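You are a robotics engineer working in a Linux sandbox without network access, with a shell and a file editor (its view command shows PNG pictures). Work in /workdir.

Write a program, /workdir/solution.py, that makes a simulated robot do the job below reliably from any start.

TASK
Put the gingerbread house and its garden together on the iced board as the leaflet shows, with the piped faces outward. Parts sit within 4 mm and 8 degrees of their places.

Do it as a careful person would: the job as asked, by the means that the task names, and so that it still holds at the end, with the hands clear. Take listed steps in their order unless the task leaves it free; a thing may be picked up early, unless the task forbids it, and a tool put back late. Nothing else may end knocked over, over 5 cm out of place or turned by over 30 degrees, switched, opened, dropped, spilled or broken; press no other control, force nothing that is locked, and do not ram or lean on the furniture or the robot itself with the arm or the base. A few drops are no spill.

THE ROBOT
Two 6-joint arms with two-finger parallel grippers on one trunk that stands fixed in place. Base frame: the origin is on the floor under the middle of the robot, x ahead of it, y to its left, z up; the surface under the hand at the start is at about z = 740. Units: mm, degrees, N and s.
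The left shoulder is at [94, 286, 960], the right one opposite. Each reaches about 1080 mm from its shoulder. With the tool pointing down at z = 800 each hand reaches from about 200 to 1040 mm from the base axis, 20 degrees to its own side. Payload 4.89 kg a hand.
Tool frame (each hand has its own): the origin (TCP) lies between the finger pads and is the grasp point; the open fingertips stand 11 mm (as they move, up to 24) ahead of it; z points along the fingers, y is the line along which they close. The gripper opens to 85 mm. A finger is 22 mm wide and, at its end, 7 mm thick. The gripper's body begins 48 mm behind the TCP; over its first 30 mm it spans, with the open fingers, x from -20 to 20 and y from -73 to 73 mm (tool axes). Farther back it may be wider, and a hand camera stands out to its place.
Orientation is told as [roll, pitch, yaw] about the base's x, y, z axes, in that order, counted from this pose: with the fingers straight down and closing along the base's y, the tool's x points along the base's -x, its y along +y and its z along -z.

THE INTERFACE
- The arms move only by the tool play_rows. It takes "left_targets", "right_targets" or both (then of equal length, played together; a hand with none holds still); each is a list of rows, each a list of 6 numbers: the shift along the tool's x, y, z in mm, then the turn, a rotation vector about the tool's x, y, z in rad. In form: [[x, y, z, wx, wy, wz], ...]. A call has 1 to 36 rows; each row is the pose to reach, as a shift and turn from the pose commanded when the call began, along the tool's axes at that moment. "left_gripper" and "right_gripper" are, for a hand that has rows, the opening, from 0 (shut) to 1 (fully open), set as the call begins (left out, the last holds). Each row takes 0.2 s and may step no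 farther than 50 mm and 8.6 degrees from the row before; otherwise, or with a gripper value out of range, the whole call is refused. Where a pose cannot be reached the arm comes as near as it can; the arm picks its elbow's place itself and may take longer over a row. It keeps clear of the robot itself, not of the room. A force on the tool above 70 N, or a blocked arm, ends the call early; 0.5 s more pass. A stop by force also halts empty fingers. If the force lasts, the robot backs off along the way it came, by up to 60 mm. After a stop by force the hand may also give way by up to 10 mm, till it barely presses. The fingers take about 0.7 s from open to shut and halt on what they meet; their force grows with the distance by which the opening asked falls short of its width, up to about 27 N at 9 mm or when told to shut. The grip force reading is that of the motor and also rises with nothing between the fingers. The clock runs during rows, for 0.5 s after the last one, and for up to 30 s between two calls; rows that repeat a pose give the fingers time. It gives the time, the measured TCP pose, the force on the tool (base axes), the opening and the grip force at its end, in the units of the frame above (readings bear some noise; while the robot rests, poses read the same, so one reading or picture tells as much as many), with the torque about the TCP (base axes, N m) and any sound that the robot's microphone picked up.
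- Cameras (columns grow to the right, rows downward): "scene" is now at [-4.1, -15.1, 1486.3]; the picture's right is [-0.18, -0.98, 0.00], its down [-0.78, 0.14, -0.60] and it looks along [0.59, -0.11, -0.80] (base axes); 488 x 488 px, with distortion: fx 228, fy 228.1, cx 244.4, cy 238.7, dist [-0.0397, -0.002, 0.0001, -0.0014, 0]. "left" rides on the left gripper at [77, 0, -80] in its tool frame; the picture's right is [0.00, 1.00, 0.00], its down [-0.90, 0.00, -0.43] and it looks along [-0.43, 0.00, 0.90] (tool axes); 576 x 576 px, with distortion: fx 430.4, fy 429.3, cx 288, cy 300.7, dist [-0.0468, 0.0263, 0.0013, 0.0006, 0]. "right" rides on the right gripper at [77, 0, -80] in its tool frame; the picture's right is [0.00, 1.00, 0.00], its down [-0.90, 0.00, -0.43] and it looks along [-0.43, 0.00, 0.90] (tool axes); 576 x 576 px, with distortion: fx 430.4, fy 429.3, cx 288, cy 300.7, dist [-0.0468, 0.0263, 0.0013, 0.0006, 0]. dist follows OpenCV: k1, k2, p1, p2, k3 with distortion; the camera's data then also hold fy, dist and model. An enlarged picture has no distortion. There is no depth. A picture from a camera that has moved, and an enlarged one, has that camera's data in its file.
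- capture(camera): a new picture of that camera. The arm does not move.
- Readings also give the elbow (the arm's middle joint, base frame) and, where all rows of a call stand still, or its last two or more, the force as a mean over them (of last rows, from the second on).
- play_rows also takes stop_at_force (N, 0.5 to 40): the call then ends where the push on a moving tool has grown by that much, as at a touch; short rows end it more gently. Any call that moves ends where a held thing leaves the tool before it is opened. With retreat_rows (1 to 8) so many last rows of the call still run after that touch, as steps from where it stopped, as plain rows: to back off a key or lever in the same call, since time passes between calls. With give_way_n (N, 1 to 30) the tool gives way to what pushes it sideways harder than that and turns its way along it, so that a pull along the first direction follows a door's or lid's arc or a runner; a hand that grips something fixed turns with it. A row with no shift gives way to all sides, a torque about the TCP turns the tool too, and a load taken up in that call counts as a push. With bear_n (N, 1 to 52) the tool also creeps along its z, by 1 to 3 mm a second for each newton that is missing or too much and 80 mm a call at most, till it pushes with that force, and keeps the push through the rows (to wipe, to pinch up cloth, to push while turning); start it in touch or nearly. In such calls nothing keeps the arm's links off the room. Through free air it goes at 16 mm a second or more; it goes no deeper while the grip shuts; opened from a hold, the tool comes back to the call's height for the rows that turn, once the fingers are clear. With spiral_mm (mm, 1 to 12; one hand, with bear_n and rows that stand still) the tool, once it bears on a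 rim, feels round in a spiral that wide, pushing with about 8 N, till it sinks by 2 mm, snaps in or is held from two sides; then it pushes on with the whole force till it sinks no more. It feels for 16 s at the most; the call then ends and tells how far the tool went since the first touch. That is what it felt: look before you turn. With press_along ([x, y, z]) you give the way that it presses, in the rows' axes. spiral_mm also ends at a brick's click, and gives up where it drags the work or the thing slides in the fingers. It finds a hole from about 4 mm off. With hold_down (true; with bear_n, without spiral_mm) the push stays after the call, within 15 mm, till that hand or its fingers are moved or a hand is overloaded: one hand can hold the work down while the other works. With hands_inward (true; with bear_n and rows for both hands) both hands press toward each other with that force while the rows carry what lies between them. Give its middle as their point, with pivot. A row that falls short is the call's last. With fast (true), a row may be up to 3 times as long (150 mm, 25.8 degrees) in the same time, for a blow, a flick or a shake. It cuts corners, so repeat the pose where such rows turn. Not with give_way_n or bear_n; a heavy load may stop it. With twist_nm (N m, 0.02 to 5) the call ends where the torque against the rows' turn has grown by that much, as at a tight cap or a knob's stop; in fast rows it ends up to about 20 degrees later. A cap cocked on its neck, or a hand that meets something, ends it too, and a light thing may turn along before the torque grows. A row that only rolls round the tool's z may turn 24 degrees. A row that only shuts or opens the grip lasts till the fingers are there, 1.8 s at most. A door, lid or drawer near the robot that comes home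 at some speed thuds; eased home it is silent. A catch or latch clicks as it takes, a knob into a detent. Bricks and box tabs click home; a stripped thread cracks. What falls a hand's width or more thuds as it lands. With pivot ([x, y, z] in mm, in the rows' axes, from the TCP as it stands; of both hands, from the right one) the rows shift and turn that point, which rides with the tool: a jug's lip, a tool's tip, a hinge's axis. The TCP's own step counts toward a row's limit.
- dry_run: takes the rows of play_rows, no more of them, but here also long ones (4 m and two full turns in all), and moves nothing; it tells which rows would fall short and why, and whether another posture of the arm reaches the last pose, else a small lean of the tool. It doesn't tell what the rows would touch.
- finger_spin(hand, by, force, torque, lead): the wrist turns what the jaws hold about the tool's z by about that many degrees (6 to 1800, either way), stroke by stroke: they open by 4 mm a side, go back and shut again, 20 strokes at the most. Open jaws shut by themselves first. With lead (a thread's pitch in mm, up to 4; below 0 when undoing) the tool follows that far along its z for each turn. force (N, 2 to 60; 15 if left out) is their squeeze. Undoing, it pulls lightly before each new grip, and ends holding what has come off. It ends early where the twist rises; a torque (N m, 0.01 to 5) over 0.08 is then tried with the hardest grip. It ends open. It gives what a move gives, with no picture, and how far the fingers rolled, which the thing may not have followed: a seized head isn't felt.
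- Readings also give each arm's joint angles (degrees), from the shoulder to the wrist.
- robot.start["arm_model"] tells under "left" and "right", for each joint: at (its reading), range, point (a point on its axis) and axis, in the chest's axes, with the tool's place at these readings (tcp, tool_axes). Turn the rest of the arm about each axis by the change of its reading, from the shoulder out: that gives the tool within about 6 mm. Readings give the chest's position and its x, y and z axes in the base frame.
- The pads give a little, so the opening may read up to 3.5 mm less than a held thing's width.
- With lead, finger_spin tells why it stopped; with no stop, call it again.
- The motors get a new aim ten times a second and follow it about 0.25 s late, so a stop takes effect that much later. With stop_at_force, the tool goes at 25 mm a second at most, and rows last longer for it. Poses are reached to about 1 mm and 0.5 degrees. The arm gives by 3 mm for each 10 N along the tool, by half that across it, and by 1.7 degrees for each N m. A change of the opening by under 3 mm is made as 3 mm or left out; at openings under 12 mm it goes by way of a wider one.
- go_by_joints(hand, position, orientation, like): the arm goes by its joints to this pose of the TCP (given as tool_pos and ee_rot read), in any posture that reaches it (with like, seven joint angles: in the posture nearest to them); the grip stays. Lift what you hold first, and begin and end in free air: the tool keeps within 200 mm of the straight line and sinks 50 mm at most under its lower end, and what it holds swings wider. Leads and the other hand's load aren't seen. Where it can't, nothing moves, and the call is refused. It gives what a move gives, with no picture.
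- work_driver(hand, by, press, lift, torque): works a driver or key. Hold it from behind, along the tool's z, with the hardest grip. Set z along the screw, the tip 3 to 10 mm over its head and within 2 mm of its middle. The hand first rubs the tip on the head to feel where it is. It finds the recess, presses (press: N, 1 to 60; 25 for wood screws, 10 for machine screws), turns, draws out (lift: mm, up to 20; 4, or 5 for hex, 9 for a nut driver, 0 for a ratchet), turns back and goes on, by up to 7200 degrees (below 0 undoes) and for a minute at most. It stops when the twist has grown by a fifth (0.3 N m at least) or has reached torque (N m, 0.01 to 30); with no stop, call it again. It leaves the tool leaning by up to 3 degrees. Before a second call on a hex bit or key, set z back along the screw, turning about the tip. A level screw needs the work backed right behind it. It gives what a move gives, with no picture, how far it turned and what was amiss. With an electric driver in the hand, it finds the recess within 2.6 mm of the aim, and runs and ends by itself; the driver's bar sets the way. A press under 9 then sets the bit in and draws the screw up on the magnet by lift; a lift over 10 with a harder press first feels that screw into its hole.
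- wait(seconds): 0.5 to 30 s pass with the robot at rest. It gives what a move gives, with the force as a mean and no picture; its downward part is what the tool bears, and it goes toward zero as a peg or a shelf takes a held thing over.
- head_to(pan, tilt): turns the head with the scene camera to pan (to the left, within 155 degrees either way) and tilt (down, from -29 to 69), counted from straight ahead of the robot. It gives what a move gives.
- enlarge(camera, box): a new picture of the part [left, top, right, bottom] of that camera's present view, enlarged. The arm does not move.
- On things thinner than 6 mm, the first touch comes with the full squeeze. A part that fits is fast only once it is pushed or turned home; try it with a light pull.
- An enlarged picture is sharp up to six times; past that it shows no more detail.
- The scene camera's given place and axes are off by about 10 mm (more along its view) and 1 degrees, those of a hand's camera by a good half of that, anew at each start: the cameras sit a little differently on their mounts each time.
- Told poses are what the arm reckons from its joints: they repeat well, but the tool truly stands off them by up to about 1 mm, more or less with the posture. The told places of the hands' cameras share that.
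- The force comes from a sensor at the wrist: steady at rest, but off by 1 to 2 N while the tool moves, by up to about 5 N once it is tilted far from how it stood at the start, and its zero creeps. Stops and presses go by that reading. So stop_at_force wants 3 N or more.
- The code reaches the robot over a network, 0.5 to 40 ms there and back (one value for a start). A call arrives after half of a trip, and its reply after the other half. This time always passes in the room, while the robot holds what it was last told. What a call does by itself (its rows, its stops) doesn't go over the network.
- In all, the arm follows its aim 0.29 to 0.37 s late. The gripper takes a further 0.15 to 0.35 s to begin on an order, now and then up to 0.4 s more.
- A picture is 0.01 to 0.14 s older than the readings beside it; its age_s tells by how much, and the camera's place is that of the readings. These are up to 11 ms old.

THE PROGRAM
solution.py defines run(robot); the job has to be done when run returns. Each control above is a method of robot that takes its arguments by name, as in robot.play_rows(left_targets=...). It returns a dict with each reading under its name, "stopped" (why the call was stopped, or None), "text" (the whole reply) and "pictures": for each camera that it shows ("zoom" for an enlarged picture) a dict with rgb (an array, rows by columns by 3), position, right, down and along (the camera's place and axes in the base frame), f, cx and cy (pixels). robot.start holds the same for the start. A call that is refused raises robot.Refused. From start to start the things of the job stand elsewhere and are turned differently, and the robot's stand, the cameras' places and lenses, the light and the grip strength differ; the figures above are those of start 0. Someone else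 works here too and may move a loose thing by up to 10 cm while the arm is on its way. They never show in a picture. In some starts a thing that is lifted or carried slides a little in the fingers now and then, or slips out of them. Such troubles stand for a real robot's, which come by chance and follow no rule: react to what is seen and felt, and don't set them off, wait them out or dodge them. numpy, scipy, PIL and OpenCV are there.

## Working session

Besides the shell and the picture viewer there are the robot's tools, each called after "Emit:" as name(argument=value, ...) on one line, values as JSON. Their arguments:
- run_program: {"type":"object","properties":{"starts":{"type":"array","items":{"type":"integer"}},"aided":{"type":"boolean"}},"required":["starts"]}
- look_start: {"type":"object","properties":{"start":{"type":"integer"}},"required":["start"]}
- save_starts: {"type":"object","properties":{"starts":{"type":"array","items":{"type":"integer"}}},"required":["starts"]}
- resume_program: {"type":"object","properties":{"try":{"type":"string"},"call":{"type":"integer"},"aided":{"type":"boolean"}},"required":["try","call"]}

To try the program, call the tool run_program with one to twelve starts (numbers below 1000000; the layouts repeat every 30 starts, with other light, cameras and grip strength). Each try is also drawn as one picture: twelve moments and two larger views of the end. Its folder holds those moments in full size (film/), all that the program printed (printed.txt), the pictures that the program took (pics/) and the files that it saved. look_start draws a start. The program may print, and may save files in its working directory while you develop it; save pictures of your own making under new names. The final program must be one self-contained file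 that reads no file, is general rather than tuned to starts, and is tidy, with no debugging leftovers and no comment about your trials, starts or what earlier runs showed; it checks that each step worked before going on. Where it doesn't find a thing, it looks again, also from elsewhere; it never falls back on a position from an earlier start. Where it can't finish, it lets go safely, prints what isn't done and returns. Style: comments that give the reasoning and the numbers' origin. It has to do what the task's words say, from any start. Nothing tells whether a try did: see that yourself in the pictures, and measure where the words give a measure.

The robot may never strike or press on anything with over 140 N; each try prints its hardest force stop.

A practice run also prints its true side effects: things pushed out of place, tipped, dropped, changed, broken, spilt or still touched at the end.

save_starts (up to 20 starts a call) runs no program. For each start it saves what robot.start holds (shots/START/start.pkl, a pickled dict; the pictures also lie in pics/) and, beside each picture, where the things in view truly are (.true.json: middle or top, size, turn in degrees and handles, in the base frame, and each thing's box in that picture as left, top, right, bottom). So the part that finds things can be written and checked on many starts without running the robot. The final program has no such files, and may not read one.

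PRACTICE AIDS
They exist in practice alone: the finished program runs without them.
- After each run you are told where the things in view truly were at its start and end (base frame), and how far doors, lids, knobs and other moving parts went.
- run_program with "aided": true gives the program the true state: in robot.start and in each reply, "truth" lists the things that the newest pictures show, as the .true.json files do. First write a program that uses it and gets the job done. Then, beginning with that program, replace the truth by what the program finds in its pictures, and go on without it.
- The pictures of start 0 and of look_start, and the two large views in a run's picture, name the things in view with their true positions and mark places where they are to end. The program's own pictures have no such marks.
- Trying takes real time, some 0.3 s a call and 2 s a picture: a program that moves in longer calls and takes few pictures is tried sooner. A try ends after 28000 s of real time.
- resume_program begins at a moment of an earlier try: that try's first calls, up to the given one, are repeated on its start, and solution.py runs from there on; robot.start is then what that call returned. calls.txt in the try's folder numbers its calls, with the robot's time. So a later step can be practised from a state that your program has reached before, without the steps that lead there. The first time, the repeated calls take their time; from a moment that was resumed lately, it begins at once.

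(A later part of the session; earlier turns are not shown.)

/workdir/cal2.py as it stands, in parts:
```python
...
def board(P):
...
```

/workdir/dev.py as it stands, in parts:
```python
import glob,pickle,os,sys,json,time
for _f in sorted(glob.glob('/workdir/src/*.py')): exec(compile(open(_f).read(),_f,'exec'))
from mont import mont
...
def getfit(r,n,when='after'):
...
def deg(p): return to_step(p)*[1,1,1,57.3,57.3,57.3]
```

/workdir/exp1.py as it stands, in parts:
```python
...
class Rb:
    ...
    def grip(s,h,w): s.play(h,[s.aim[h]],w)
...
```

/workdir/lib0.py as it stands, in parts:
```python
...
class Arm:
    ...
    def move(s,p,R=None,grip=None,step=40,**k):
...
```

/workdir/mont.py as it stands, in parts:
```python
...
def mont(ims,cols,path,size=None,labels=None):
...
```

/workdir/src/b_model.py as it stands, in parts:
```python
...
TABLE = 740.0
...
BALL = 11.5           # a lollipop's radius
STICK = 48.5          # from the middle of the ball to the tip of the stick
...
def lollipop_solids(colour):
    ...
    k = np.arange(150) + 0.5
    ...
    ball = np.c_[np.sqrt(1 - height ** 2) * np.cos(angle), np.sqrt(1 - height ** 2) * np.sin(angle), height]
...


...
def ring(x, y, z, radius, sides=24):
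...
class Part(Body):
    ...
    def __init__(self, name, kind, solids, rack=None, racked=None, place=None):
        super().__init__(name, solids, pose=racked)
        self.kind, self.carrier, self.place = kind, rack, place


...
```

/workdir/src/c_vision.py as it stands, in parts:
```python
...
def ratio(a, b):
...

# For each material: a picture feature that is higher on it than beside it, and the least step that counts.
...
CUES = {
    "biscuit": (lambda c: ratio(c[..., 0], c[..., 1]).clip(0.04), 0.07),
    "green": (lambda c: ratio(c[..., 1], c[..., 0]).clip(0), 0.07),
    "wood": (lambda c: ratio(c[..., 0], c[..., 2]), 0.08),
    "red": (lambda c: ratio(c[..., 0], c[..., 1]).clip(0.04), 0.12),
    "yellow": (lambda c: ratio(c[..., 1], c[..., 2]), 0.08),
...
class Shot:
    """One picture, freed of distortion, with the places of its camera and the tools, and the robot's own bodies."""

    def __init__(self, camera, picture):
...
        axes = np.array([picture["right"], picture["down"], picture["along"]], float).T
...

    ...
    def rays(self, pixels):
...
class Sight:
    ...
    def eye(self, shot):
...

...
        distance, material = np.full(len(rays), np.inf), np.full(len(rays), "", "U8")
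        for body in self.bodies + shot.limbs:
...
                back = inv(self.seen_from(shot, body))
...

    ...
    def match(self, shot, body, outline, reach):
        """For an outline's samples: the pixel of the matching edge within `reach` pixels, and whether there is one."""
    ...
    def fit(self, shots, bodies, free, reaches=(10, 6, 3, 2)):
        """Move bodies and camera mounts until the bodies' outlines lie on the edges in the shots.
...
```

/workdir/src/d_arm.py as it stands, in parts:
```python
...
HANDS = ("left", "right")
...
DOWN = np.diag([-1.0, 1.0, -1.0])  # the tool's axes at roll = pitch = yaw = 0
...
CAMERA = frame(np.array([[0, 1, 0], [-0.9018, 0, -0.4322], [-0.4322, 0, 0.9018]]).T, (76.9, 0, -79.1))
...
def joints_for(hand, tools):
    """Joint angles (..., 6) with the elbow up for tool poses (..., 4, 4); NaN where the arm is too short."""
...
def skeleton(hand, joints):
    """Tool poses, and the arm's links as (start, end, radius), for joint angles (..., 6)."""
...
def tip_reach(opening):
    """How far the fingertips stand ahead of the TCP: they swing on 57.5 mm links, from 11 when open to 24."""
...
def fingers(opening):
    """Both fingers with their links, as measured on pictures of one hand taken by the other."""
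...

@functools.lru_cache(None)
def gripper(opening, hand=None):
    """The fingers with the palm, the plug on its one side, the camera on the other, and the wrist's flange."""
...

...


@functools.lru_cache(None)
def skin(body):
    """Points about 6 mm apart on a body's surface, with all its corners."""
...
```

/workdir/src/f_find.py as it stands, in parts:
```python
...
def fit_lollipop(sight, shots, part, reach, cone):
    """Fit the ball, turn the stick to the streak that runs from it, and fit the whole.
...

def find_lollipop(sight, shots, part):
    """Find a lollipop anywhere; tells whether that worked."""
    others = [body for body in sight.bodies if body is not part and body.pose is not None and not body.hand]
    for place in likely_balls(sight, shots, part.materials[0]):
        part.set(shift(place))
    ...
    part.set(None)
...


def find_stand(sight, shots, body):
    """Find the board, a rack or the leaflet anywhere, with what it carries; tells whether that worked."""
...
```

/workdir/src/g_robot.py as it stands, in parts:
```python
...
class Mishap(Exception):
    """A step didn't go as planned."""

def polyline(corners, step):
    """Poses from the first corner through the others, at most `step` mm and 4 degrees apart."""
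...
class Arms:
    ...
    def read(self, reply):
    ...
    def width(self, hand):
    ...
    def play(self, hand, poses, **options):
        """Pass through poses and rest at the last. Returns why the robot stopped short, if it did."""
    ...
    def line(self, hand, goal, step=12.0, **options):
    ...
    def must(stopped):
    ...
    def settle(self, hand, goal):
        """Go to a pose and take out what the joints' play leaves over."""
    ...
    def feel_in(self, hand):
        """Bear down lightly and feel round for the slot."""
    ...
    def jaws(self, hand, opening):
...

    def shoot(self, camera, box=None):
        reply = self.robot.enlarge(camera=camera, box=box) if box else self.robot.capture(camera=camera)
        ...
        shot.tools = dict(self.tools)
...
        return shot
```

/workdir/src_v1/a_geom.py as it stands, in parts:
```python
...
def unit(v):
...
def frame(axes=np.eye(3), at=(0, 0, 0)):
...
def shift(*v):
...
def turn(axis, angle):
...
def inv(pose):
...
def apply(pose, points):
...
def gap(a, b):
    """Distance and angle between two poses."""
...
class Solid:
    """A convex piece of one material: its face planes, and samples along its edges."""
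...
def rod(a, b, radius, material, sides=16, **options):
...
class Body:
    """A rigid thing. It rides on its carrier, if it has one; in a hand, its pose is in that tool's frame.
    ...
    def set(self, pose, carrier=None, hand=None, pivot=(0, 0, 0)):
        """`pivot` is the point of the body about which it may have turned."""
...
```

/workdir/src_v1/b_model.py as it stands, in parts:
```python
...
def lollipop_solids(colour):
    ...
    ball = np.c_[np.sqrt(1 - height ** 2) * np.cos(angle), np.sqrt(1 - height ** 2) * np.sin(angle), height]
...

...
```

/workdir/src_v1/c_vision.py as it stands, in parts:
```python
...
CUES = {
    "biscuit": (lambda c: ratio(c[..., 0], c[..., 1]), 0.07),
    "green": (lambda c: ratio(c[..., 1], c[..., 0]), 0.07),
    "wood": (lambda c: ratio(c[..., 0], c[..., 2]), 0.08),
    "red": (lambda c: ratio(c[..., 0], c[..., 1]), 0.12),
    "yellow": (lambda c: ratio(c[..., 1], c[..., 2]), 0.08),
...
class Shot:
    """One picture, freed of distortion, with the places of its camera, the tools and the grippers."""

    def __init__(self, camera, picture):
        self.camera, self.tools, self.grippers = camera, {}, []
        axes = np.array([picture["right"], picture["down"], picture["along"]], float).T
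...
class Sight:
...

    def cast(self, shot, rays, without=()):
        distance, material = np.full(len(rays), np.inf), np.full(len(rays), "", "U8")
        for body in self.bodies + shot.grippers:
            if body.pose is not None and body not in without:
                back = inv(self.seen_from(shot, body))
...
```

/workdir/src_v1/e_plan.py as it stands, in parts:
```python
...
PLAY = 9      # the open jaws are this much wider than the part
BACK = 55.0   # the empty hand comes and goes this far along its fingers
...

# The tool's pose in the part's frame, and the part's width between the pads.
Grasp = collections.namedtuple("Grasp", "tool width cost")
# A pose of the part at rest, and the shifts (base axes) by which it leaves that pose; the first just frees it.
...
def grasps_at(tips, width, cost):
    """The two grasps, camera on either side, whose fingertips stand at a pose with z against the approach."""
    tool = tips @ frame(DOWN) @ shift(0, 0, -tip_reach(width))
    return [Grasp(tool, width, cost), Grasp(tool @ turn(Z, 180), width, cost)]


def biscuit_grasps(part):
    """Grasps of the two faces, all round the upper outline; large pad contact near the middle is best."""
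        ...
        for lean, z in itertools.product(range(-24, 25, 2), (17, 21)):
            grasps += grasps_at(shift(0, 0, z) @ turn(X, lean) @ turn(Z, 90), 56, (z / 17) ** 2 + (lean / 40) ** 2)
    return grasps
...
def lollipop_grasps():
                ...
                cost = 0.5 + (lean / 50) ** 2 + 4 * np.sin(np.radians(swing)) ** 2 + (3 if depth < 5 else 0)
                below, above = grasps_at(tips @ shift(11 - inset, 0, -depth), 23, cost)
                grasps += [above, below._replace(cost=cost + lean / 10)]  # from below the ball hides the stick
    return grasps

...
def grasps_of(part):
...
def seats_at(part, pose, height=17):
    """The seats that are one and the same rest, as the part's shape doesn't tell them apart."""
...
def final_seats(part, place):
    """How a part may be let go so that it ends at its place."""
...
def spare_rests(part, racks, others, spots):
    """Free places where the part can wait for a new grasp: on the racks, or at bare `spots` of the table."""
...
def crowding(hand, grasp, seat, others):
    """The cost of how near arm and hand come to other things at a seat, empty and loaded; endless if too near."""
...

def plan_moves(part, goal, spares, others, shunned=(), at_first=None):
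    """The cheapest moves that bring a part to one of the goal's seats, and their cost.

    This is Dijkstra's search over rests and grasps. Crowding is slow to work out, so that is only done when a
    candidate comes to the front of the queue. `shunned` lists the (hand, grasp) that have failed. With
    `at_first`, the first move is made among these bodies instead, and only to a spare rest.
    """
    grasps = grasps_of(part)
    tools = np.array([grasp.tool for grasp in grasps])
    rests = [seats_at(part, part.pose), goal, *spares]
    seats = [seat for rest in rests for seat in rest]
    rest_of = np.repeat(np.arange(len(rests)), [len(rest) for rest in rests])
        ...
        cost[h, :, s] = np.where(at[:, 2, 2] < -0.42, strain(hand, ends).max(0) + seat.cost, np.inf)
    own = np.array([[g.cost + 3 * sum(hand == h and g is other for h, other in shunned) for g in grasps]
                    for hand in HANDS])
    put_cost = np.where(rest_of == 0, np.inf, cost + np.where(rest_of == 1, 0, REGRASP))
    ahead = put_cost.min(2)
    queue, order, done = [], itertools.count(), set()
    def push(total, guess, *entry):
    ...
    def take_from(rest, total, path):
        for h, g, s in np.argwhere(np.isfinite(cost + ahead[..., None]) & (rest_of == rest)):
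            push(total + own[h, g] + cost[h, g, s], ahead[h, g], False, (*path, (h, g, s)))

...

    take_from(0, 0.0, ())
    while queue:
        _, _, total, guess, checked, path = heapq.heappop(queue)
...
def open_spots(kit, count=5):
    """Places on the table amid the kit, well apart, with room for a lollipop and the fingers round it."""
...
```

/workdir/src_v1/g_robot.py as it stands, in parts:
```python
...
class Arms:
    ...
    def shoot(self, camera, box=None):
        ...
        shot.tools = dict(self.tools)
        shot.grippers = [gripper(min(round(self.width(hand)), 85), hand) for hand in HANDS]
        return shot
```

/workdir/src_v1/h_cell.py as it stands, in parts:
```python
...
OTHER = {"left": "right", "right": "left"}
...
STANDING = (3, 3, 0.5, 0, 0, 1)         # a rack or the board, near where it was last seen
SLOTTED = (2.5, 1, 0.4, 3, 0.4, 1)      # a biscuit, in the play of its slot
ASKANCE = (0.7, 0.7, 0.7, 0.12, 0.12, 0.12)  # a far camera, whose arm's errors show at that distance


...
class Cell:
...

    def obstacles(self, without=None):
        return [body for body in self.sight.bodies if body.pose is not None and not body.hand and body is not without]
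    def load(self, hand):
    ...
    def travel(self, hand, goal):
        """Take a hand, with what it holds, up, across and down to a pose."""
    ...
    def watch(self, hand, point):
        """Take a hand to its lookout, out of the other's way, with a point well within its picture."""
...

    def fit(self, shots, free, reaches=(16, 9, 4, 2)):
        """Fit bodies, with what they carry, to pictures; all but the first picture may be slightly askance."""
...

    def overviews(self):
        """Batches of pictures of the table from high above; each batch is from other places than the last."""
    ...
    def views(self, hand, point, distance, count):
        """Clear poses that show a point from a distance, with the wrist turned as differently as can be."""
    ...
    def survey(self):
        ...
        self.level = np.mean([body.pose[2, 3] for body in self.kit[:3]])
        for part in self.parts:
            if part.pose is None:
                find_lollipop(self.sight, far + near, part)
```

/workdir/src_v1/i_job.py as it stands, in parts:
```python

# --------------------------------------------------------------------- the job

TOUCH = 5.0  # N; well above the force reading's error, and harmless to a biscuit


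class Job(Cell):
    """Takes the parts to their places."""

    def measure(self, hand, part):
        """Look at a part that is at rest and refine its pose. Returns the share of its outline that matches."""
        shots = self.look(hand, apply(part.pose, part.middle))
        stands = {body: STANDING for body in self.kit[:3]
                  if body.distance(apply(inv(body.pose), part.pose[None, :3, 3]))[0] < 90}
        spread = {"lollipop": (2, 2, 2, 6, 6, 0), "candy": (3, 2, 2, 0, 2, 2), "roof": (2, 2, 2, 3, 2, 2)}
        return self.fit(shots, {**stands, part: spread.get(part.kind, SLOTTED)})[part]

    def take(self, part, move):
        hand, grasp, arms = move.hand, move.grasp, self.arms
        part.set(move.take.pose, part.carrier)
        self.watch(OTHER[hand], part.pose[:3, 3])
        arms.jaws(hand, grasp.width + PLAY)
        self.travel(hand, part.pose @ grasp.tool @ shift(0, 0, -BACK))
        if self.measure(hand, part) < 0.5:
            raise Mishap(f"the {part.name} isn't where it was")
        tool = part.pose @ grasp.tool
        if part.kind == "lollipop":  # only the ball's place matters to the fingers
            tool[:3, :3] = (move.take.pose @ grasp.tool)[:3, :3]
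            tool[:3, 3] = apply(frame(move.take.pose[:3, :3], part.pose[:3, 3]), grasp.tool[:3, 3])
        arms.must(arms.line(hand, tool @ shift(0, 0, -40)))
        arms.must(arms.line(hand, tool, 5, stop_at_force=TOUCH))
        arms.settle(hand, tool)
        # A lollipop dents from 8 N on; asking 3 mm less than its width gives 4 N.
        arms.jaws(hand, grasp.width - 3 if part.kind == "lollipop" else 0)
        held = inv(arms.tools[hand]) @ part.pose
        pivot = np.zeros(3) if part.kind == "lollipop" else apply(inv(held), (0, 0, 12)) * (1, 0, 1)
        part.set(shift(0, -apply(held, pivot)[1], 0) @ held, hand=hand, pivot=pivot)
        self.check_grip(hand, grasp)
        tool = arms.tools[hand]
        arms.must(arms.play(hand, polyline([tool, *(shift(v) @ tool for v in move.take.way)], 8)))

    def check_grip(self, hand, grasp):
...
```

View /workdir/pics/a.png

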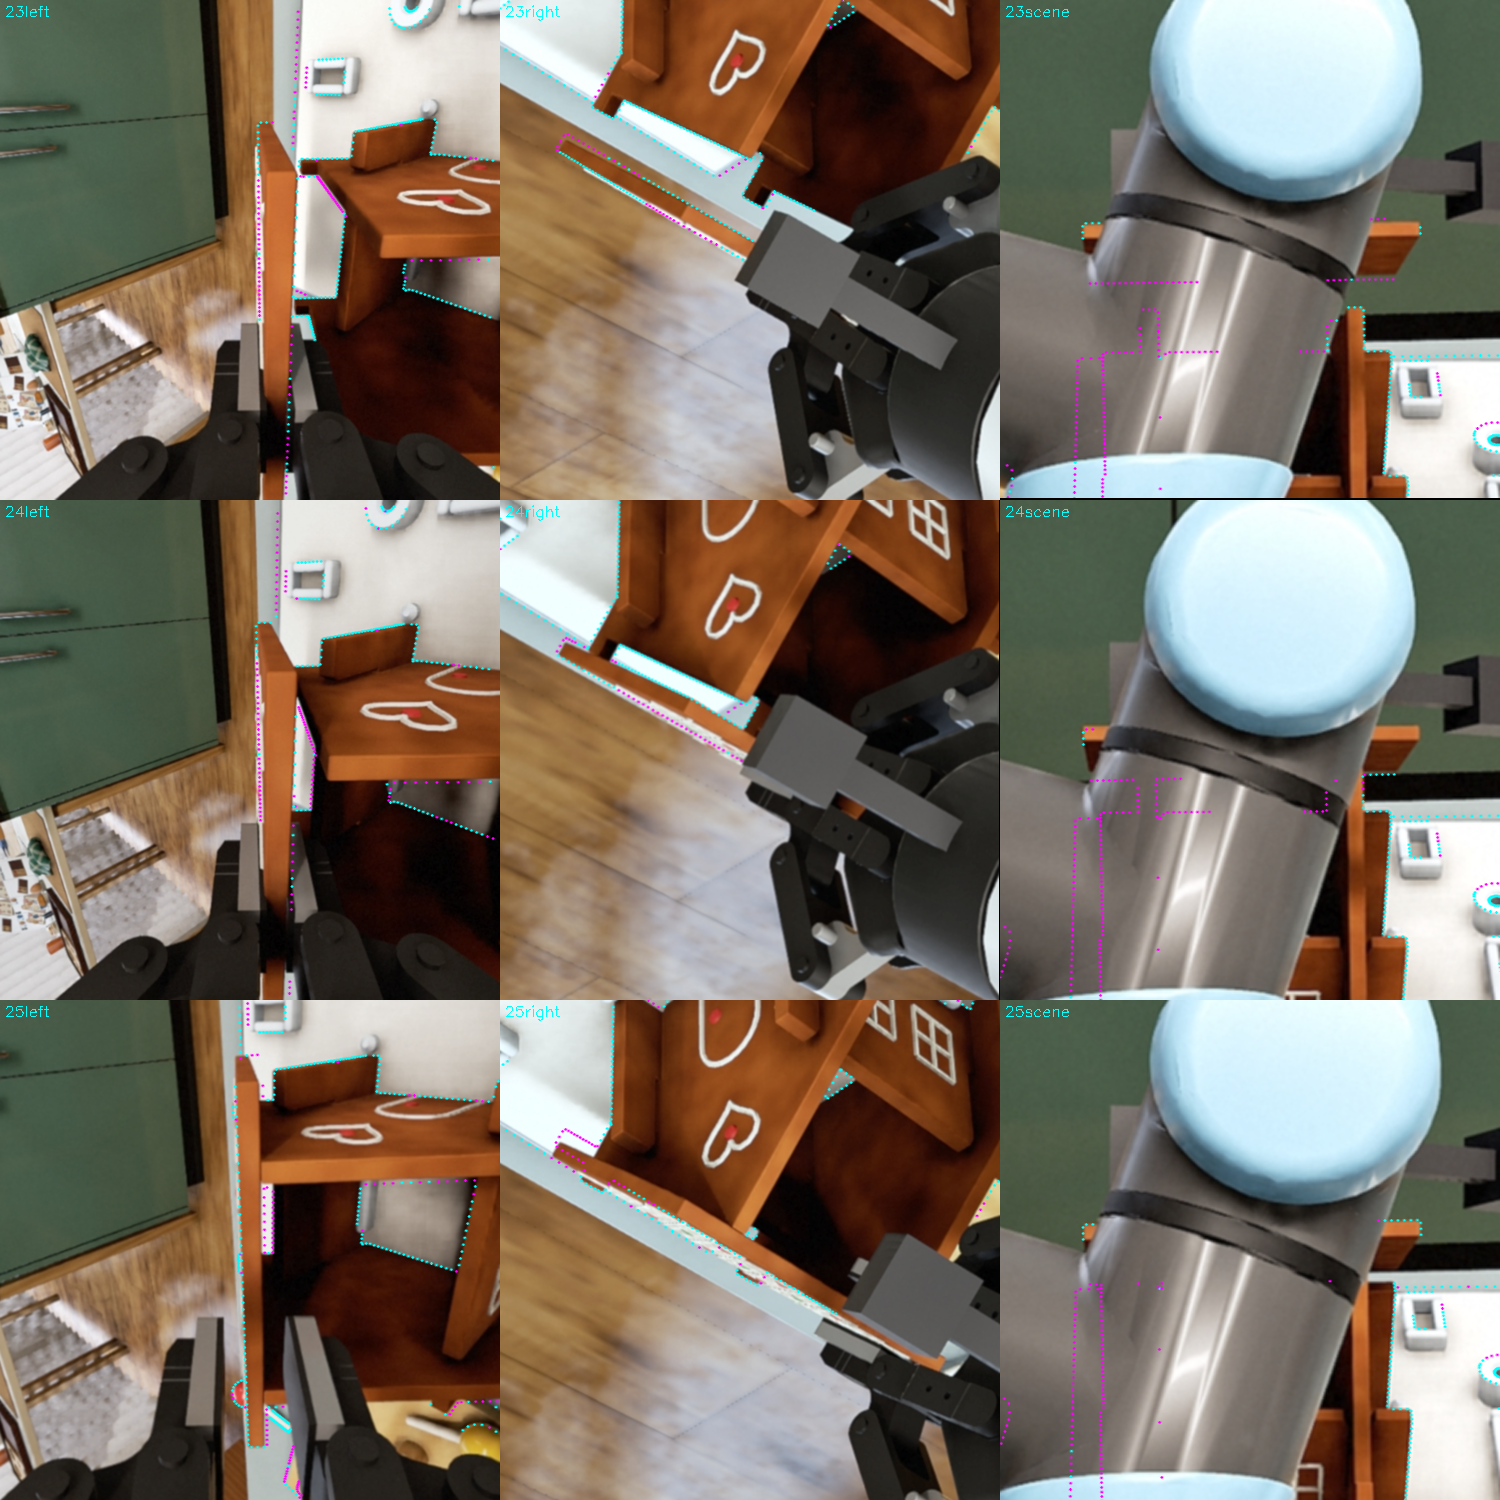

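```bash
cd /workdir; cp -r src src_v1; python3 - <<'E'
def sub(p,*pairs):
    p='/workdir/src/'+p;s=open(p).read()
    for a,b in pairs:
        assert s.count(a)==1,(p,a,s.count(a))
        s=s.replace(a,b)
    open(p,'w').write(s)
sub('c_vision.py',
('''# For each material: a picture feature that is higher on it than beside it, and the least step that counts.
''','''# For each material: a picture feature that is higher on it than beside it, and the least step that counts.
# Hues are cut off at about that of white, or piping would pass for biscuit in front of something green.
'''),
('"biscuit": (lambda c: ratio(c[..., 0], c[..., 1]), 0.07)','"biscuit": (lambda c: ratio(c[..., 0], c[..., 1]).clip(0.04), 0.07)'),
('"green": (lambda c: ratio(c[..., 1], c[..., 0]), 0.07)','"green": (lambda c: ratio(c[..., 1], c[..., 0]).clip(0), 0.07)'),
('"red": (lambda c: ratio(c[..., 0], c[..., 1]), 0.12)','"red": (lambda c: ratio(c[..., 0], c[..., 1]).clip(0.04), 0.12)'),
('with the places of its camera, the tools and the grippers.','with the places of its camera and the tools, and the robot\'s own bodies.'),
('self.camera, self.tools, self.grippers = camera, {}, []','self.camera, self.tools, self.limbs = camera, {}, []'),
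('self.bodies + shot.grippers','self.bodies + shot.limbs'),
('def cast(self, shot, rays, without=()):','def cast(self, shot, rays):'),
('if body.pose is not None and body not in without:','if body.pose is not None:'))
sub('f_find.py',('shot.grippers','shot.limbs'))
sub('g_robot.py',('shot.grippers = [gripper(min(round(self.width(hand)), 85), hand) for hand in HANDS]',
'''shot.limbs = [body for hand in HANDS
                      for body in (gripper(min(round(self.width(hand)), 85), hand), arm_at(hand, self.tools[hand]))]'''))
sub('d_arm.py',('''@functools.lru_cache(None)
def skin(body):''','''def arm_at(hand, tool):
    """The arm's links, for what they hide in a picture."""
    links = skeleton(hand, np.nan_to_num(joints_for(hand, tool)))[1]
    return Body("arm", [rod(a + unit(a - b) * r, b + unit(b - a) * r / 2, r, "arm", 8, fitted=False) for a, b, r in links],
                pose=np.eye(4))


@functools.lru_cache(None)
def skin(body):'''))
sub('b_model.py',('''    return [Solid(ball * (BALL + 0.1), colour), rod((0, 0, -STICK), (0, 0, 1 - BALL), 3, "stick", spacing=1.5)]''',
'''    stick = np.r_[ring(0, 0, 1 - BALL, 3, 16), ring(0, 0, 1.3 - STICK, 3, 16), ring(0, 0, -STICK, 1.7, 16)]
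    return [Solid(ball * (BALL + 0.1), colour), Solid(stick, "stick", spacing=1.5)]'''))
E
sed -i "s/s.grippers=\[gripper(min(round(w\[h\]),85),h) for h in HANDS\]/s.limbs=[b for h in HANDS for b in (gripper(min(round(w[h]),85),h),arm_at(h,s.tools[h]))]/" dev.py
cat > t.py <<'E'
from dev import *
# refit saved fits with the present code
for r,ns in (('019_start2',(23,24,25,27,28,29)),('019_start3',(35,36,37,45,46,47))):
  for n in ns:
    S,B,sh,f=getfit(r,n,'before');free={(B[k] if k in B else k):v for k,v in f['free'].items()}
    a={k:k.local for k in free if not isinstance(k,str)};t=time.time()
    sha=S.fit(sh,[B[k] for k in f['bodies']],free,f['reaches'])
    print(r,n,*['%s %s %.2f;'%(k.name,deg(inv(a[k])@k.local).round(1),sha[k]) for k in a],'%.1fs'%(time.time()-t))
ims=[]
for r,n in(('019_start2',23),('019_start2',62),('019_start3',20)):
  S,B,sh,f=getfit(r,n)
  for k in sh[1:]:
    g=np.stack(np.meshgrid(np.arange(0,k.size[0],4),np.arange(0,k.size[1],4)),-1);d,m=S.cast(k,k.rays(g.reshape(-1,2)))
    mask=cv2.resize((m=='arm').reshape(g.shape[:2]).astype('u1'),tuple(k.size));im=k.rgb.astype('u1').copy();im[mask>0]=im[mask>0]//2+np.uint8([100,0,0]);ims.append(im)
mont(ims,3,'pics/a.png',400,['']*6)
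E
export OMP_NUM_THREADS=1 OPENBLAS_NUM_THREADS=1; python3 t.py; grep -h "fit \(23\|24\|25\|27\|28\|29\) " runs/019_start2/log.txt
```

```text
019_start2 23 right roof [-0.1  0.1 -0.5  0.9 -0.2 -0.1] 0.55; board [-1.5 -1.9  0.1  0.   0.   0. ] 0.78; 0.6s
019_start2 24 right roof [ 0.   0.2 -0.  -0.4 -0.1  0.8] 0.49; board [ 0.4  0.4  0.1  0.   0.  -0.1] 0.83; 0.6s
019_start2 25 board [-0.5 -0.1  0.2  0.   0.   0. ] 0.90; right roof [ 1.4  5.4  0.3  2.7 -0.3  0.5] 0.70; 0.6s
019_start2 27 left roof [-0.1 -0.4 -0.3  0.6  0.4  0.1] 0.76; board [ 0.   2.5 -0.3  0.   0.   0.1] 0.77; 0.6s
019_start2 28 left roof [ 0.1  0.2 -0.  -0.1 -0.   0.2] 0.73; board [-0.3  0.2 -0.4  0.   0.   0. ] 0.72; 0.6s
019_start2 29 board [ 0.6  0.2 -0.5  0.   0.  -0.1] 0.76; left roof [-1.1 -0.4 -0.  -0.3 -0.3 -0.3] 0.92; 0.6s
019_start3 35 board [-1.   0.   0.1  0.   0.  -0.4] 0.16; garden rack [ 1.4 -1.  -0.3  0.   0.   0.1] 0.94; tall tree [-0.1  0.2 -0.  -0.1 -0.   0. ] 0.94; 0.4s
019_start3 36 tall tree [ 0.1 -0.5  0.4 -0.4 -0.3  0.5] 0.80; board [ 1.1  0.7 -0.1  0.   0.   0.4] 0.85; 0.6s
019_start3 37 tall tree [ 0.1  0.7  0.4 -0.1  0.1 -0.2] 0.83; board [-0.2  0.1 -0.   0.   0.   0.1] 0.81; 0.6s
019_start3 45 fence [ 0.6  2.   0.8  0.1 -0.2 -0.1] 0.66; board [ 1.6  0.4 -0.4  0.   0.   0.1] 0.74; 0.8s
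019_start3 46 fence [-0.1  0.1  0.4 -0.  -0.1 -0.1] 0.61; board [ 0.  -0.   0.1  0.   0.   0. ] 0.72; 0.8s
019_start3 47 board [-0.3  0.2 -0.6  0.   0.  -0.1] 0.70; fence [ 0.1  1.  -0.2 -0.9 -0.  -0.5] 0.82; 0.9s
   fit 23 [69, 70, 71] right roof [-0.2  1.1 -0.6  1.3 -0.1  0.4] 0.44; board [-1.6 -1.9 -0.   0.   0.  -0. ] 0.72;
   fit 24 [72, 73, 74] right roof [ 0.1  0.1  0.1 -0.4 -0.1  0.8] 0.51; board [ 0.4  0.4  0.1  0.   0.  -0.1] 0.72;
   fit 25 [75, 76, 77] board [-0.5 -0.1  0.2  0.   0.   0. ] 0.79; right roof [ 1.3  5.4  0.4  2.7 -0.4  0.5] 0.66;
   fit 27 [81, 82, 83] left roof [-0.2 -0.5 -0.3  0.3  0.4  0.3] 0.81; board [ 0.   2.5 -0.2  0.   0.   0.2] 0.76;
   fit 28 [84, 85, 86] left roof [ 0.1  0.1 -0.  -0.  -0.   0.1] 0.79; board [-0.3  0.2 -0.4  0.   0.   0. ] 0.71;
   fit 29 [87, 88, 89] board [ 0.7  0.2 -0.5  0.   0.  -0.1] 0.76; left roof [-1.1 -0.4 -0.  -0.3 -0.3 -0.3] 0.92;
```

View /workdir/pics/a.png

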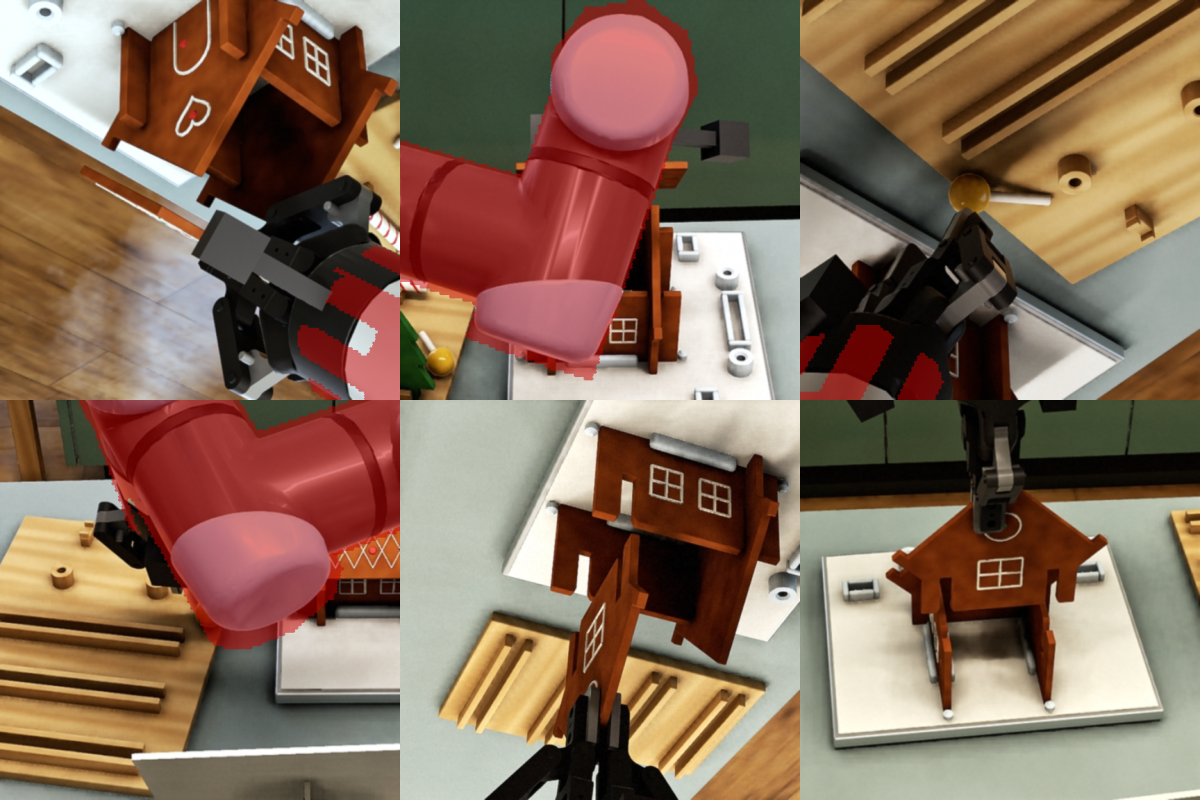

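```bash
cd /workdir; python3 - <<'E'
def sub(p,*pairs):
    p='/workdir/src/'+p;s=open(p).read()
    for a,b in pairs:
        assert s.count(a)==1,(p,a,s.count(a))
        s=s.replace(a,b)
    open(p,'w').write(s)
sub('e_plan.py',
('''# The tool's pose in the part's frame, and the part's width between the pads.
Grasp = collections.namedtuple("Grasp", "tool width cost")''',
'''# The tool's pose in the part's frame, the part's width between the pads, and the opening to ask for.
Grasp = collections.namedtuple("Grasp", "tool width shut cost")'''),
('''    tool = tips @ frame(DOWN) @ shift(0, 0, -tip_reach(width))
    return [Grasp(tool, width, cost), Grasp(tool @ turn(Z, 180), width, cost)]''',
'''    tool = tips @ frame(DOWN) @ shift(0, 0, -tip_reach(width))
    # The wide things, a lollipop's ball and the fence from end to end, are spoilt from about 8 N on.
    # Asking 3 mm less than their width gives about 4 N. All else takes the full grip.
    shut = width - 3 if width > 20 else 0
    return [Grasp(tool, width, shut, cost), Grasp(tool @ turn(Z, 180), width, shut, cost)]'''),
('''56, (z / 17) ** 2 + (lean / 40) ** 2)''','''56, 3 + z / 17 + (lean / 40) ** 2)'''),
('''                below, above = grasps_at(tips @ shift(11 - inset, 0, -depth), 23, cost)
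                grasps += [above, below._replace(cost=cost + lean / 10)]  # from below the ball hides the stick
    return grasps''','''                grasps += grasps_at(tips @ shift(11 - inset, 0, -depth), 23, cost)
    # The nearer the stick comes to the line of sight, the more of it the ball hides from the hand's camera.
    angles = [np.degrees(np.arccos(unit(apply(grasp.tool, CAMERA[:3, 3]))[2])) for grasp in grasps]
    return [grasp._replace(cost=grasp.cost + max(55 - angle, 0) / 6) for grasp, angle in zip(grasps, angles)]'''),
('''def plan_moves(part, goal, spares, others, shunned=(), at_first=None):
    """The cheapest moves that bring a part to one of the goal's seats, and their cost.

    This is Dijkstra's search over rests and grasps. Crowding is slow to work out, so that is only done when a
    candidate comes to the front of the queue. `shunned` lists the (hand, grasp) that have failed. With
    `at_first`, the first move is made among these bodies instead, and only to a spare rest.
    """
    grasps = grasps_of(part)
    tools = np.array([grasp.tool for grasp in grasps])
    rests = [seats_at(part, part.pose), goal, *spares]
''','''def plan_moves(part, goal, spares, others, shunned=(), at_first=None):
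    """The cheapest moves that bring a part, from its rest or from a hand, to a seat of the goal, and their cost.

    This is Dijkstra's search over rests and grasps. Crowding is slow to work out, so that is only done when a
    candidate comes to the front of the queue. `shunned` lists the hands and tool poses at which something has
    gone wrong. With `at_first`, the first move is made among these bodies instead, and only to a spare rest.
    """
    grasps = [part.hold(), *grasps_of(part)] if part.hand else grasps_of(part)
    tools = np.array([grasp.tool for grasp in grasps])
    rests = [[] if part.hand else seats_at(part, part.pose), goal, *spares]
'''),
('''np.inf)
    own = np.array([[g.cost + 3 * sum(hand == h and g is other for h, other in shunned) for g in grasps]
                    for hand in HANDS])
''','''np.inf)
        for tool in (tool for other, tool in shunned if other == hand):
            cost[h, :, s] += 6 * (np.sum(((at - tool) / (0.4, 0.4, 0.4, 15)) ** 2, (1, 2)) < 1)
'''),
('''total + own[h, g] + cost[h, g, s]''','''total + grasps[g].cost + cost[h, g, s]'''),
('''    take_from(0, 0.0, ())
''','''    if part.hand:
        push(0.0, 0.0, True, ((HANDS.index(part.hand), 0, 0),))
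    take_from(0, 0.0, ())
'''))
sub('b_model.py',('''        self.kind, self.carrier, self.place = kind, rack, place
''','''        self.kind, self.carrier, self.place, self.grasp = kind, rack, place, None

    def hold(self):
        """The grasp in which the part now truly lies."""
        return self.grasp._replace(tool=inv(self.pose))

    def astray(self, pose, place):
        """How far a pose is from a place, as a share of the 4 mm or 8 degrees that the task allows."""
        distance = np.linalg.norm(apply(pose, self.middle) - apply(place, self.middle))
        axis = {"candy": 0, "lollipop": 2}.get(self.kind)  # these are round about an axis
        angle = gap(pose, place)[1] if axis is None else np.degrees(np.arccos(min(abs(pose[:, axis] @ place[:, axis]), 1)))
        return max(distance / 4, angle / 8)
'''))
sub('g_robot.py',('''def polyline(''','''class Lost(Mishap):
    """A thing isn't where it was thought to be."""


def polyline('''))
sub('f_find.py',('''def find_lollipop(sight, shots, part):
    """Find a lollipop anywhere; tells whether that worked."""
    others = [body for body in sight.bodies if body is not part and body.pose is not None and not body.hand]
''','''def find_lollipop(sight, shots, part, others):
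    """Find a lollipop anywhere among the other bodies; tells whether that worked."""
'''),('''def find_stand(''','''def find_among(sight, shots, part, poses):
    """Find a part at or near one of some poses; tells whether that worked."""
    tried = [(0.62, part.pose)]  # the least share of the outline that has to match
    for pose in poses:
        part.set(pose)
        tried.append((sight.fit(shots, [part], {part: (12, 2, 2, 6, 3, 3)}, (12, 7, 4, 2))[part], part.pose))
    best = max(tried, key=lambda entry: entry[0])
    part.set(best[1])
    return best is not tried[0]


def find_stand('''))
p='/workdir/src/h_cell.py';s=open(p).read()
a=s.index('    def fit(self');b=s.index('    def overviews')
s=s[:a]+'''    def stand_under(self, pose):
        """The board or the rack that lies under a pose, if any."""
        return next((body for body in self.kit[:3]
                     if np.all(np.abs(apply(inv(body.pose), pose[:3, 3])[:2]) < body.half[:2])), None)

    def fit(self, shots, part, stands, spread, reaches=(16, 9, 4, 2)):
        """Fit a part and some stands, with what they carry; all but the first picture may be slightly askance.

        Returns the shares of the outlines that match.
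        """
        free = {**{stand: STANDING for stand in stands}, **{shot.camera: ASKANCE for shot in shots[1:]}}
        bodies = [body for body in self.sight.bodies if body is not part and (body in free or body.carrier in free)]
        for stand in stands:  # each posture's own error in height mustn't add up
            stand.local[2, 3] = self.level
        mounts = dict(self.sight.mounts)
        if part.kind == "lollipop":
            shares = self.sight.fit(shots, bodies, free, reaches)
            shares[part] = fit_lollipop(self.sight, shots, part, spread[0], spread[3])
        else:
            shares = self.sight.fit(shots, [part, *bodies], {part: spread, **free}, reaches)
        self.sight.mounts = mounts
        return shares

'''+s[b:]
s=s.replace('''        for part in self.parts:
            if part.pose is None:
                find_lollipop(self.sight, far + near, part)
''','''        for part in self.parts:
            if part.pose is None and not find_lollipop(self.sight, far + near, part, self.obstacles(part)):
                self.search(part)

    def search(self, part):
        """Look the whole table over again, for stands that have been moved and for a part, unless it is held."""
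        shots = []
        for batch in self.overviews():
            shots += batch
            for body in self.kit:
                pose, seen = body.pose, [other for other in self.obstacles(part) if body in (other, other.carrier)]
                shares = self.sight.fit(shots, seen, {body: (3, 3, 0, 0, 0, 1)})
                if np.mean(list(shares.values())) < 0.55 and not find_stand(self.sight, shots, body):
                    body.set(pose)
            if part.hand or self.find(part, shots):
                return
        raise Lost(f"the {part.name} is nowhere to be seen")

    def find(self, part, shots):
        if part.kind == "lollipop":
            return find_lollipop(self.sight, shots, part, self.obstacles(part))
        # The outline doesn't tell which way the piped face looks, but a part that fell back can't have turned round.
        rests = [rest[0].pose for rest in spare_rests(part, self.racks, self.obstacles(part), [])]
        poses = [pose for pose in (*rests, self.board.pose @ part.place) if pose[:, 1] @ part.pose[:, 1] > 0]
        poses.sort(key=lambda pose: gap(pose, part.pose)[0])
        found = find_among(self.sight, shots, part, [part.pose, *poses[:3]])
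        part.set(part.pose, self.stand_under(part.pose))
        return found
''')
s=s.replace('''SLOTTED = (2.5, 1, 0.4, 3, 0.4, 1)      # a biscuit, in the play of its slot
''','''SLOTTED = (2.5, 1, 0.4, 3, 0.4, 1)      # a biscuit, in the play of its slot
RESTING = {"lollipop": (4, 4, 4, 12, 12, 0), "candy": (3, 2, 2, 0, 2, 2), "roof": (2, 1, 1, 2, 1, 1)}
''')
open(p,'w').write(s)
open('/workdir/src/i_job.py','w').write('''

# --------------------------------------------------------------------- the job

TOUCH = 5.0  # N; well above the force reading's error, and harmless to a biscuit


class Job(Cell):
    """Takes the parts to their places, and mends what goes wrong on the way."""

    def __init__(self, robot):
        super().__init__(robot)
        self.shunned, self.done = [], []

    def measure(self, shots, part):
        """Refine the pose of a part at rest and of the stands near it; tells whether it was seen there."""
        stands = [body for body in self.kit[:3] if body.distance(apply(inv(body.pose), part.pose[None, :3, 3]))[0] < 90]
        return self.fit(shots, part, stands, RESTING.get(part.kind, SLOTTED))[part] > 0.5

    def holds(self, hand, grasp):
        """Empty jaws close to the opening asked; on a part, the pads give by up to 3.5 mm."""
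        return max(grasp.width - 3.6, grasp.shut + 0.7) < self.arms.width(hand) < grasp.width + 1.5

    def withdraw(self, hand, grasp):
        self.arms.jaws(hand, grasp.width + PLAY)
        self.arms.must(self.arms.line(hand, self.arms.tools[hand] @ shift(0, 0, -BACK), 6))

    def take(self, part, move):
        """Go to a part, look at it once more, grip it and lift it free."""
        hand, grasp, arms = move.hand, move.grasp, self.arms
        part.set(move.take.pose, part.carrier)
        self.watch(OTHER[hand], part.pose[:3, 3])
        arms.jaws(hand, grasp.width + PLAY)
        self.travel(hand, part.pose @ grasp.tool @ shift(0, 0, -BACK))
        if not self.measure(self.look(hand, apply(part.pose, part.middle)), part):
            raise Lost(f"the {part.name} isn't where it was")
        if part.astray(part.pose, move.take.pose) > 2:
            raise Mishap(f"the {part.name} lies differently")
        # On a lollipop, only the ball's place matters to the fingers.
        tool = frame((move.take.pose if part.kind == "lollipop" else part.pose)[:3, :3], part.pose[:3, 3]) @ grasp.tool
        arms.must(arms.line(hand, tool @ shift(0, 0, -40)))
        if arms.line(hand, tool, 5, stop_at_force=TOUCH):
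            arms.line(hand, tool @ shift(0, 0, -BACK), 6)
            raise Lost(f"the fingers met something on their way to the {part.name}")
        arms.settle(hand, tool)
        arms.jaws(hand, grasp.shut)
        if not self.holds(hand, grasp):
            self.withdraw(hand, grasp)
            raise Lost(f"the fingers didn't get the {part.name}")
        held = inv(arms.tools[hand]) @ part.pose
        pivot = np.zeros(3) if part.kind == "lollipop" else apply(inv(held), (0, 0, 12)) * (1, 0, 1)
        part.set(shift(0, -apply(held, pivot)[1], 0) @ held, hand=hand, pivot=pivot)  # the jaws centre it
        part.grasp, tool = grasp, arms.tools[hand]
        arms.must(arms.play(hand, polyline([tool, *(shift(v) @ tool for v in move.take.way)], 8)))
        if part.kind == "lollipop":  # by the house, the other cameras may not see its stick
            self.sight_in(part, None, apply(arms.tools[hand] @ part.pose, part.middle))

    def sight_in(self, part, stand, point):
        """Look at a held part and at the stand that it is to go on, and refine the poses of both."""
        if not self.holds(part.hand, part.grasp):
            raise Lost(f"the {part.name} has slipped out")
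        shots = self.look(part.hand, point, 60 + part.radius * 0.7)
        stands, start = [stand] if stand else [], part.local
        across = np.abs(start[1, :3])  # between the pads it can only slide along them, and turn about this axis
        lollipop = part.kind == "lollipop"
        shares = self.fit(shots, part, stands, (2, 2, 2, 10, 10, 0) if lollipop else (*1 - 0.3 * across, 0.6, 0.6, 0.6))
        if shares[part] < 0.8:  # perhaps it has slid
            close, part.local = part.local, start
            spread = (8, 8, 8, 30, 30, 0) if lollipop else (*8 - 7.5 * across, *0.5 + 8 * across)
            wide = self.fit(shots, part, [], spread, (45, 28, 16, 9, 4, 2))[part]
            if wide > shares[part] + 0.08:
                shares[part] = wide
            else:
                part.local = close
        if min(shares[body] for body in (part, *stands)) < 0.4:
            raise Lost(f"the {part.name} or its seat isn't where it should be")

    def put(self, part, move):
        """Carry a held part to a seat, set it in by sight and touch, and let it go."""
        hand, arms, way = move.hand, self.arms, move.put.way
        stand = self.stand_under(move.put.pose)
        seat = Body("seat", part.solids)
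        seat.set(move.put.pose, stand)

        def tool(offset=np.zeros(3)):
            return shift(offset) @ seat.pose @ inv(part.pose)

        def look():
            self.sight_in(part, stand, apply(seat.pose, part.middle) + way[0] / 2)

        def seated():
            foot = Z * part.corners[:, 2].min()
            off = apply(arms.tools[hand] @ part.pose, foot) - apply(seat.pose, foot)
            return off[2] < 2.5 and np.linalg.norm(off[:2]) < 4

        def hover():
            distance, angle = gap(part.hold().tool, move.grasp.tool)
            now = move.put._replace(pose=seat.pose)
            if (distance > 4 or angle > 5) and np.isinf(crowding(hand, part.hold(), now, self.obstacles())):
                raise Mishap(f"the {part.name} has slid in the fingers")
            arms.settle(hand, tool(way[0]))

        self.watch(OTHER[hand], seat.pose[:3, 3])
        self.travel(hand, tool(way[-1]))
        look()
        try:
            arms.must(arms.play(hand, polyline([arms.tools[hand], *map(tool, way[::-1])], 8)))
            for attempt in range(4):
                hover()
                look()
                hover()
                arms.line(hand, tool(), 2.5, stop_at_force=TOUCH)
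                if attempt and not seated() and part.kind != "lollipop":
                    arms.feel_in(hand)
                if part.grasp.shut:  # so lightly held, it may have given way unfelt
                    look()
                if seated():
                    break
                arms.line(hand, shift(0, 0, tool(way[0])[2, 3] - arms.tools[hand][2, 3]) @ arms.tools[hand], 6)
            else:
                raise Mishap(f"the {part.name} doesn't go into its seat")
        except Mishap:
            now = arms.tools[hand]
            arms.play(hand, polyline([now, *(shift(v + Z * min(tool()[2, 3] - now[2, 3], 0)) @ now for v in way)], 8))
            raise
        # Once let go, a roof or the candy stick sinks into its place.
        sinks = move.last and part.kind in ("roof", "candy")
        part.set(self.board.pose @ part.place if sinks else arms.tools[hand] @ part.pose, stand)
        self.withdraw(hand, part.grasp)

    def check(self, hand, part, place):
        """Measure a part that has been let go, from further sides if in doubt; tells whether it is at a place."""
        point, start = apply(part.pose, part.middle), part.local
        shots = self.look(hand, point)
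        seen = self.measure(shots, part)
        if not seen or part.astray(part.pose, self.board.pose @ place) > 0.75:
            for pose in self.views(hand, point, 260, 3):
                self.travel(hand, pose)
                shots.insert(0, self.arms.shoot(hand))
            part.local = start
            seen = self.measure(shots, part)
        if not seen:
            raise Lost(f"the {part.name} isn't where it was let go")
        return part.astray(part.pose, self.board.pose @ place) < 1

    def plan(self, part, others, at_first=None):
        spares = spare_rests(part, self.racks, others + (at_first or []), open_spots(self.kit))
        return plan_moves(part, final_seats(part, self.board.pose @ part.place), spares, others, self.shunned, at_first)

    def make(self, part, move):
        """Make a move; tells whether the part is then at its place. After a mishap it finds out how things stand."""
        hand, seat = move.hand, move.take
        try:
            if not part.hand:
                self.take(part, move)
            seat = move.put
            self.put(part, move)
            return self.check(hand, part, inv(self.board.pose) @ seat.pose if not move.last else part.place) and move.last
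        except Mishap as mishap:
            print(f"Trying again, as {mishap}.")
            self.shunned.append((hand, seat.pose @ move.grasp.tool))
            lost = isinstance(mishap, Lost)
        if part.hand:
            self.arms.wait(1.5)  # till the jaws have closed on nothing, if the part is gone
            if not self.holds(hand, part.grasp):
                part.set(self.arms.tools[hand] @ part.pose)
                lost = True
                self.withdraw(hand, part.grasp)
        if lost:
            self.search(part)
        return False

    def clear_lollipops(self):
        """Move a lollipop to a spare rest beforehand, if the house will stand in the way of taking it."""
        lollipops = [part for part in self.parts if part.kind == "lollipop"]
        for part in lollipops:
            built = [Body(other.name, other.solids, pose=self.board.pose @ other.place)
                     for other in self.parts[:self.parts.index(part)]]
            built += self.kit + lollipops[lollipops.index(part) + 1:]
            for _ in range(3):
                late = self.plan(part, built)[0]
                early, moves = self.plan(part, built, self.obstacles(part)) if late > 25 else (np.inf, [])
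                if not part.hand and early + 3 >= late:
                    break
                self.make(part, moves[0] if moves else self.plan(part, self.obstacles(part))[1][0])

    def build(self):
        for part in self.parts:
            for _ in range(8):
                moves = self.plan(part, self.obstacles(part))[1]
                if not moves:
                    raise Mishap(f"no grasp brings the {part.name} to its place")
                if self.make(part, moves[0]):
                    self.done.append(part)
                    break
            else:
                raise Mishap(f"the {part.name} won't stay in its place")

    def leave(self):
        """Set down what is still held, and take both hands up and away."""
        for hand in HANDS:
            part = self.load(hand)
            if part:
                above = shift(open_spots(self.kit)[0] + Z * 200) @ frame(self.arms.tools[hand][:3, :3])
                self.travel(hand, above)
                self.arms.line(hand, shift(0, 0, -190) @ above, 5, stop_at_force=TOUCH)
                part.set(self.arms.tools[hand] @ part.pose)
                self.withdraw(hand, part.grasp)
            self.watch(hand, np.array([750, 0, TABLE]))


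def run(robot):
    job = Job(robot)
    for steps in ((job.survey, job.clear_lollipops, job.build), (job.leave,)):
        try:
            for step in steps:
                step()
        except (Mishap, robot.Refused) as trouble:
            print(f"Stopped, as {trouble}.")
    missing = [part.name for part in job.parts if part not in job.done]
    print("Not in place: " + ", ".join(missing) + "." if missing else "The house and its garden are together.")
''')
sub('g_robot.py',('''    def shoot(''','''    def wait(self, seconds):
        self.read(self.robot.wait(seconds=seconds))

    def shoot('''))
sub('h_cell.py',('def obstacles(self, without=None)','def obstacles(self, without=None)'))
E
sed -n '/^def fit_lollipop/,/^def find_among/p' src/f_find.py
```

```text
def fit_lollipop(sight, shots, part, reach, cone):
    """Fit the ball, turn the stick to the streak that runs from it, and fit the whole.

    The ball may be off by `reach` and the stick by `cone`. Returns the share of the outline that matches.
    """
    ball = Body("ball", part.solids[:1], pose=part.pose, hand=part.hand)
    others = Sight([ball if body is part else body for body in sight.bodies])
    others.mounts = sight.mounts
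    pixels = max(reach * shot.f / np.linalg.norm(sight.seen_from(shot, ball)[:3, 3]) for shot in shots)
    others.fit(shots, [ball], {ball: (reach, reach, reach, 0, 0, 0)}, (int(pixels) + 4, int(pixels / 2) + 3, 3, 2))
    k = np.arange(8000) + 0.5  # directions about 2.3 degrees apart
    ways = np.sqrt(1 - (1 - k / 4000) ** 2)[:, None] * heading(137.508 * k) + (k / 4000 - 1)[:, None] * Z
    off = np.degrees(np.arccos(-ways[:, 2])) / cone
    ways, off = ways[off < 2], off[off < 2]
    axis = -ways[np.argmax(sum(streaks(others, shot, ball, ways) for shot in shots) - off ** 2 / 2)]
    part.set(ball.pose @ turn(unit(np.cross(Z, axis)), np.degrees(np.arccos(axis[2]))), part.carrier, part.hand)
    return sight.fit(shots, [part], {part: (1, 1, 1, 3, 3, 0)}, (5, 3, 2))[part]


def find_lollipop(sight, shots, part, others):
    """Find a lollipop anywhere among the other bodies; tells whether that worked."""
    for place in likely_balls(sight, shots, part.materials[0]):
        part.set(shift(place))
        if fit_lollipop(sight, shots, part, 6, 999) > 0.7 and clearance(part.pose[None, :3, 3], 6, others, 1) > 0:
            return True
    part.set(None)
    return False


def find_among(sight, shots, part, poses):
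```

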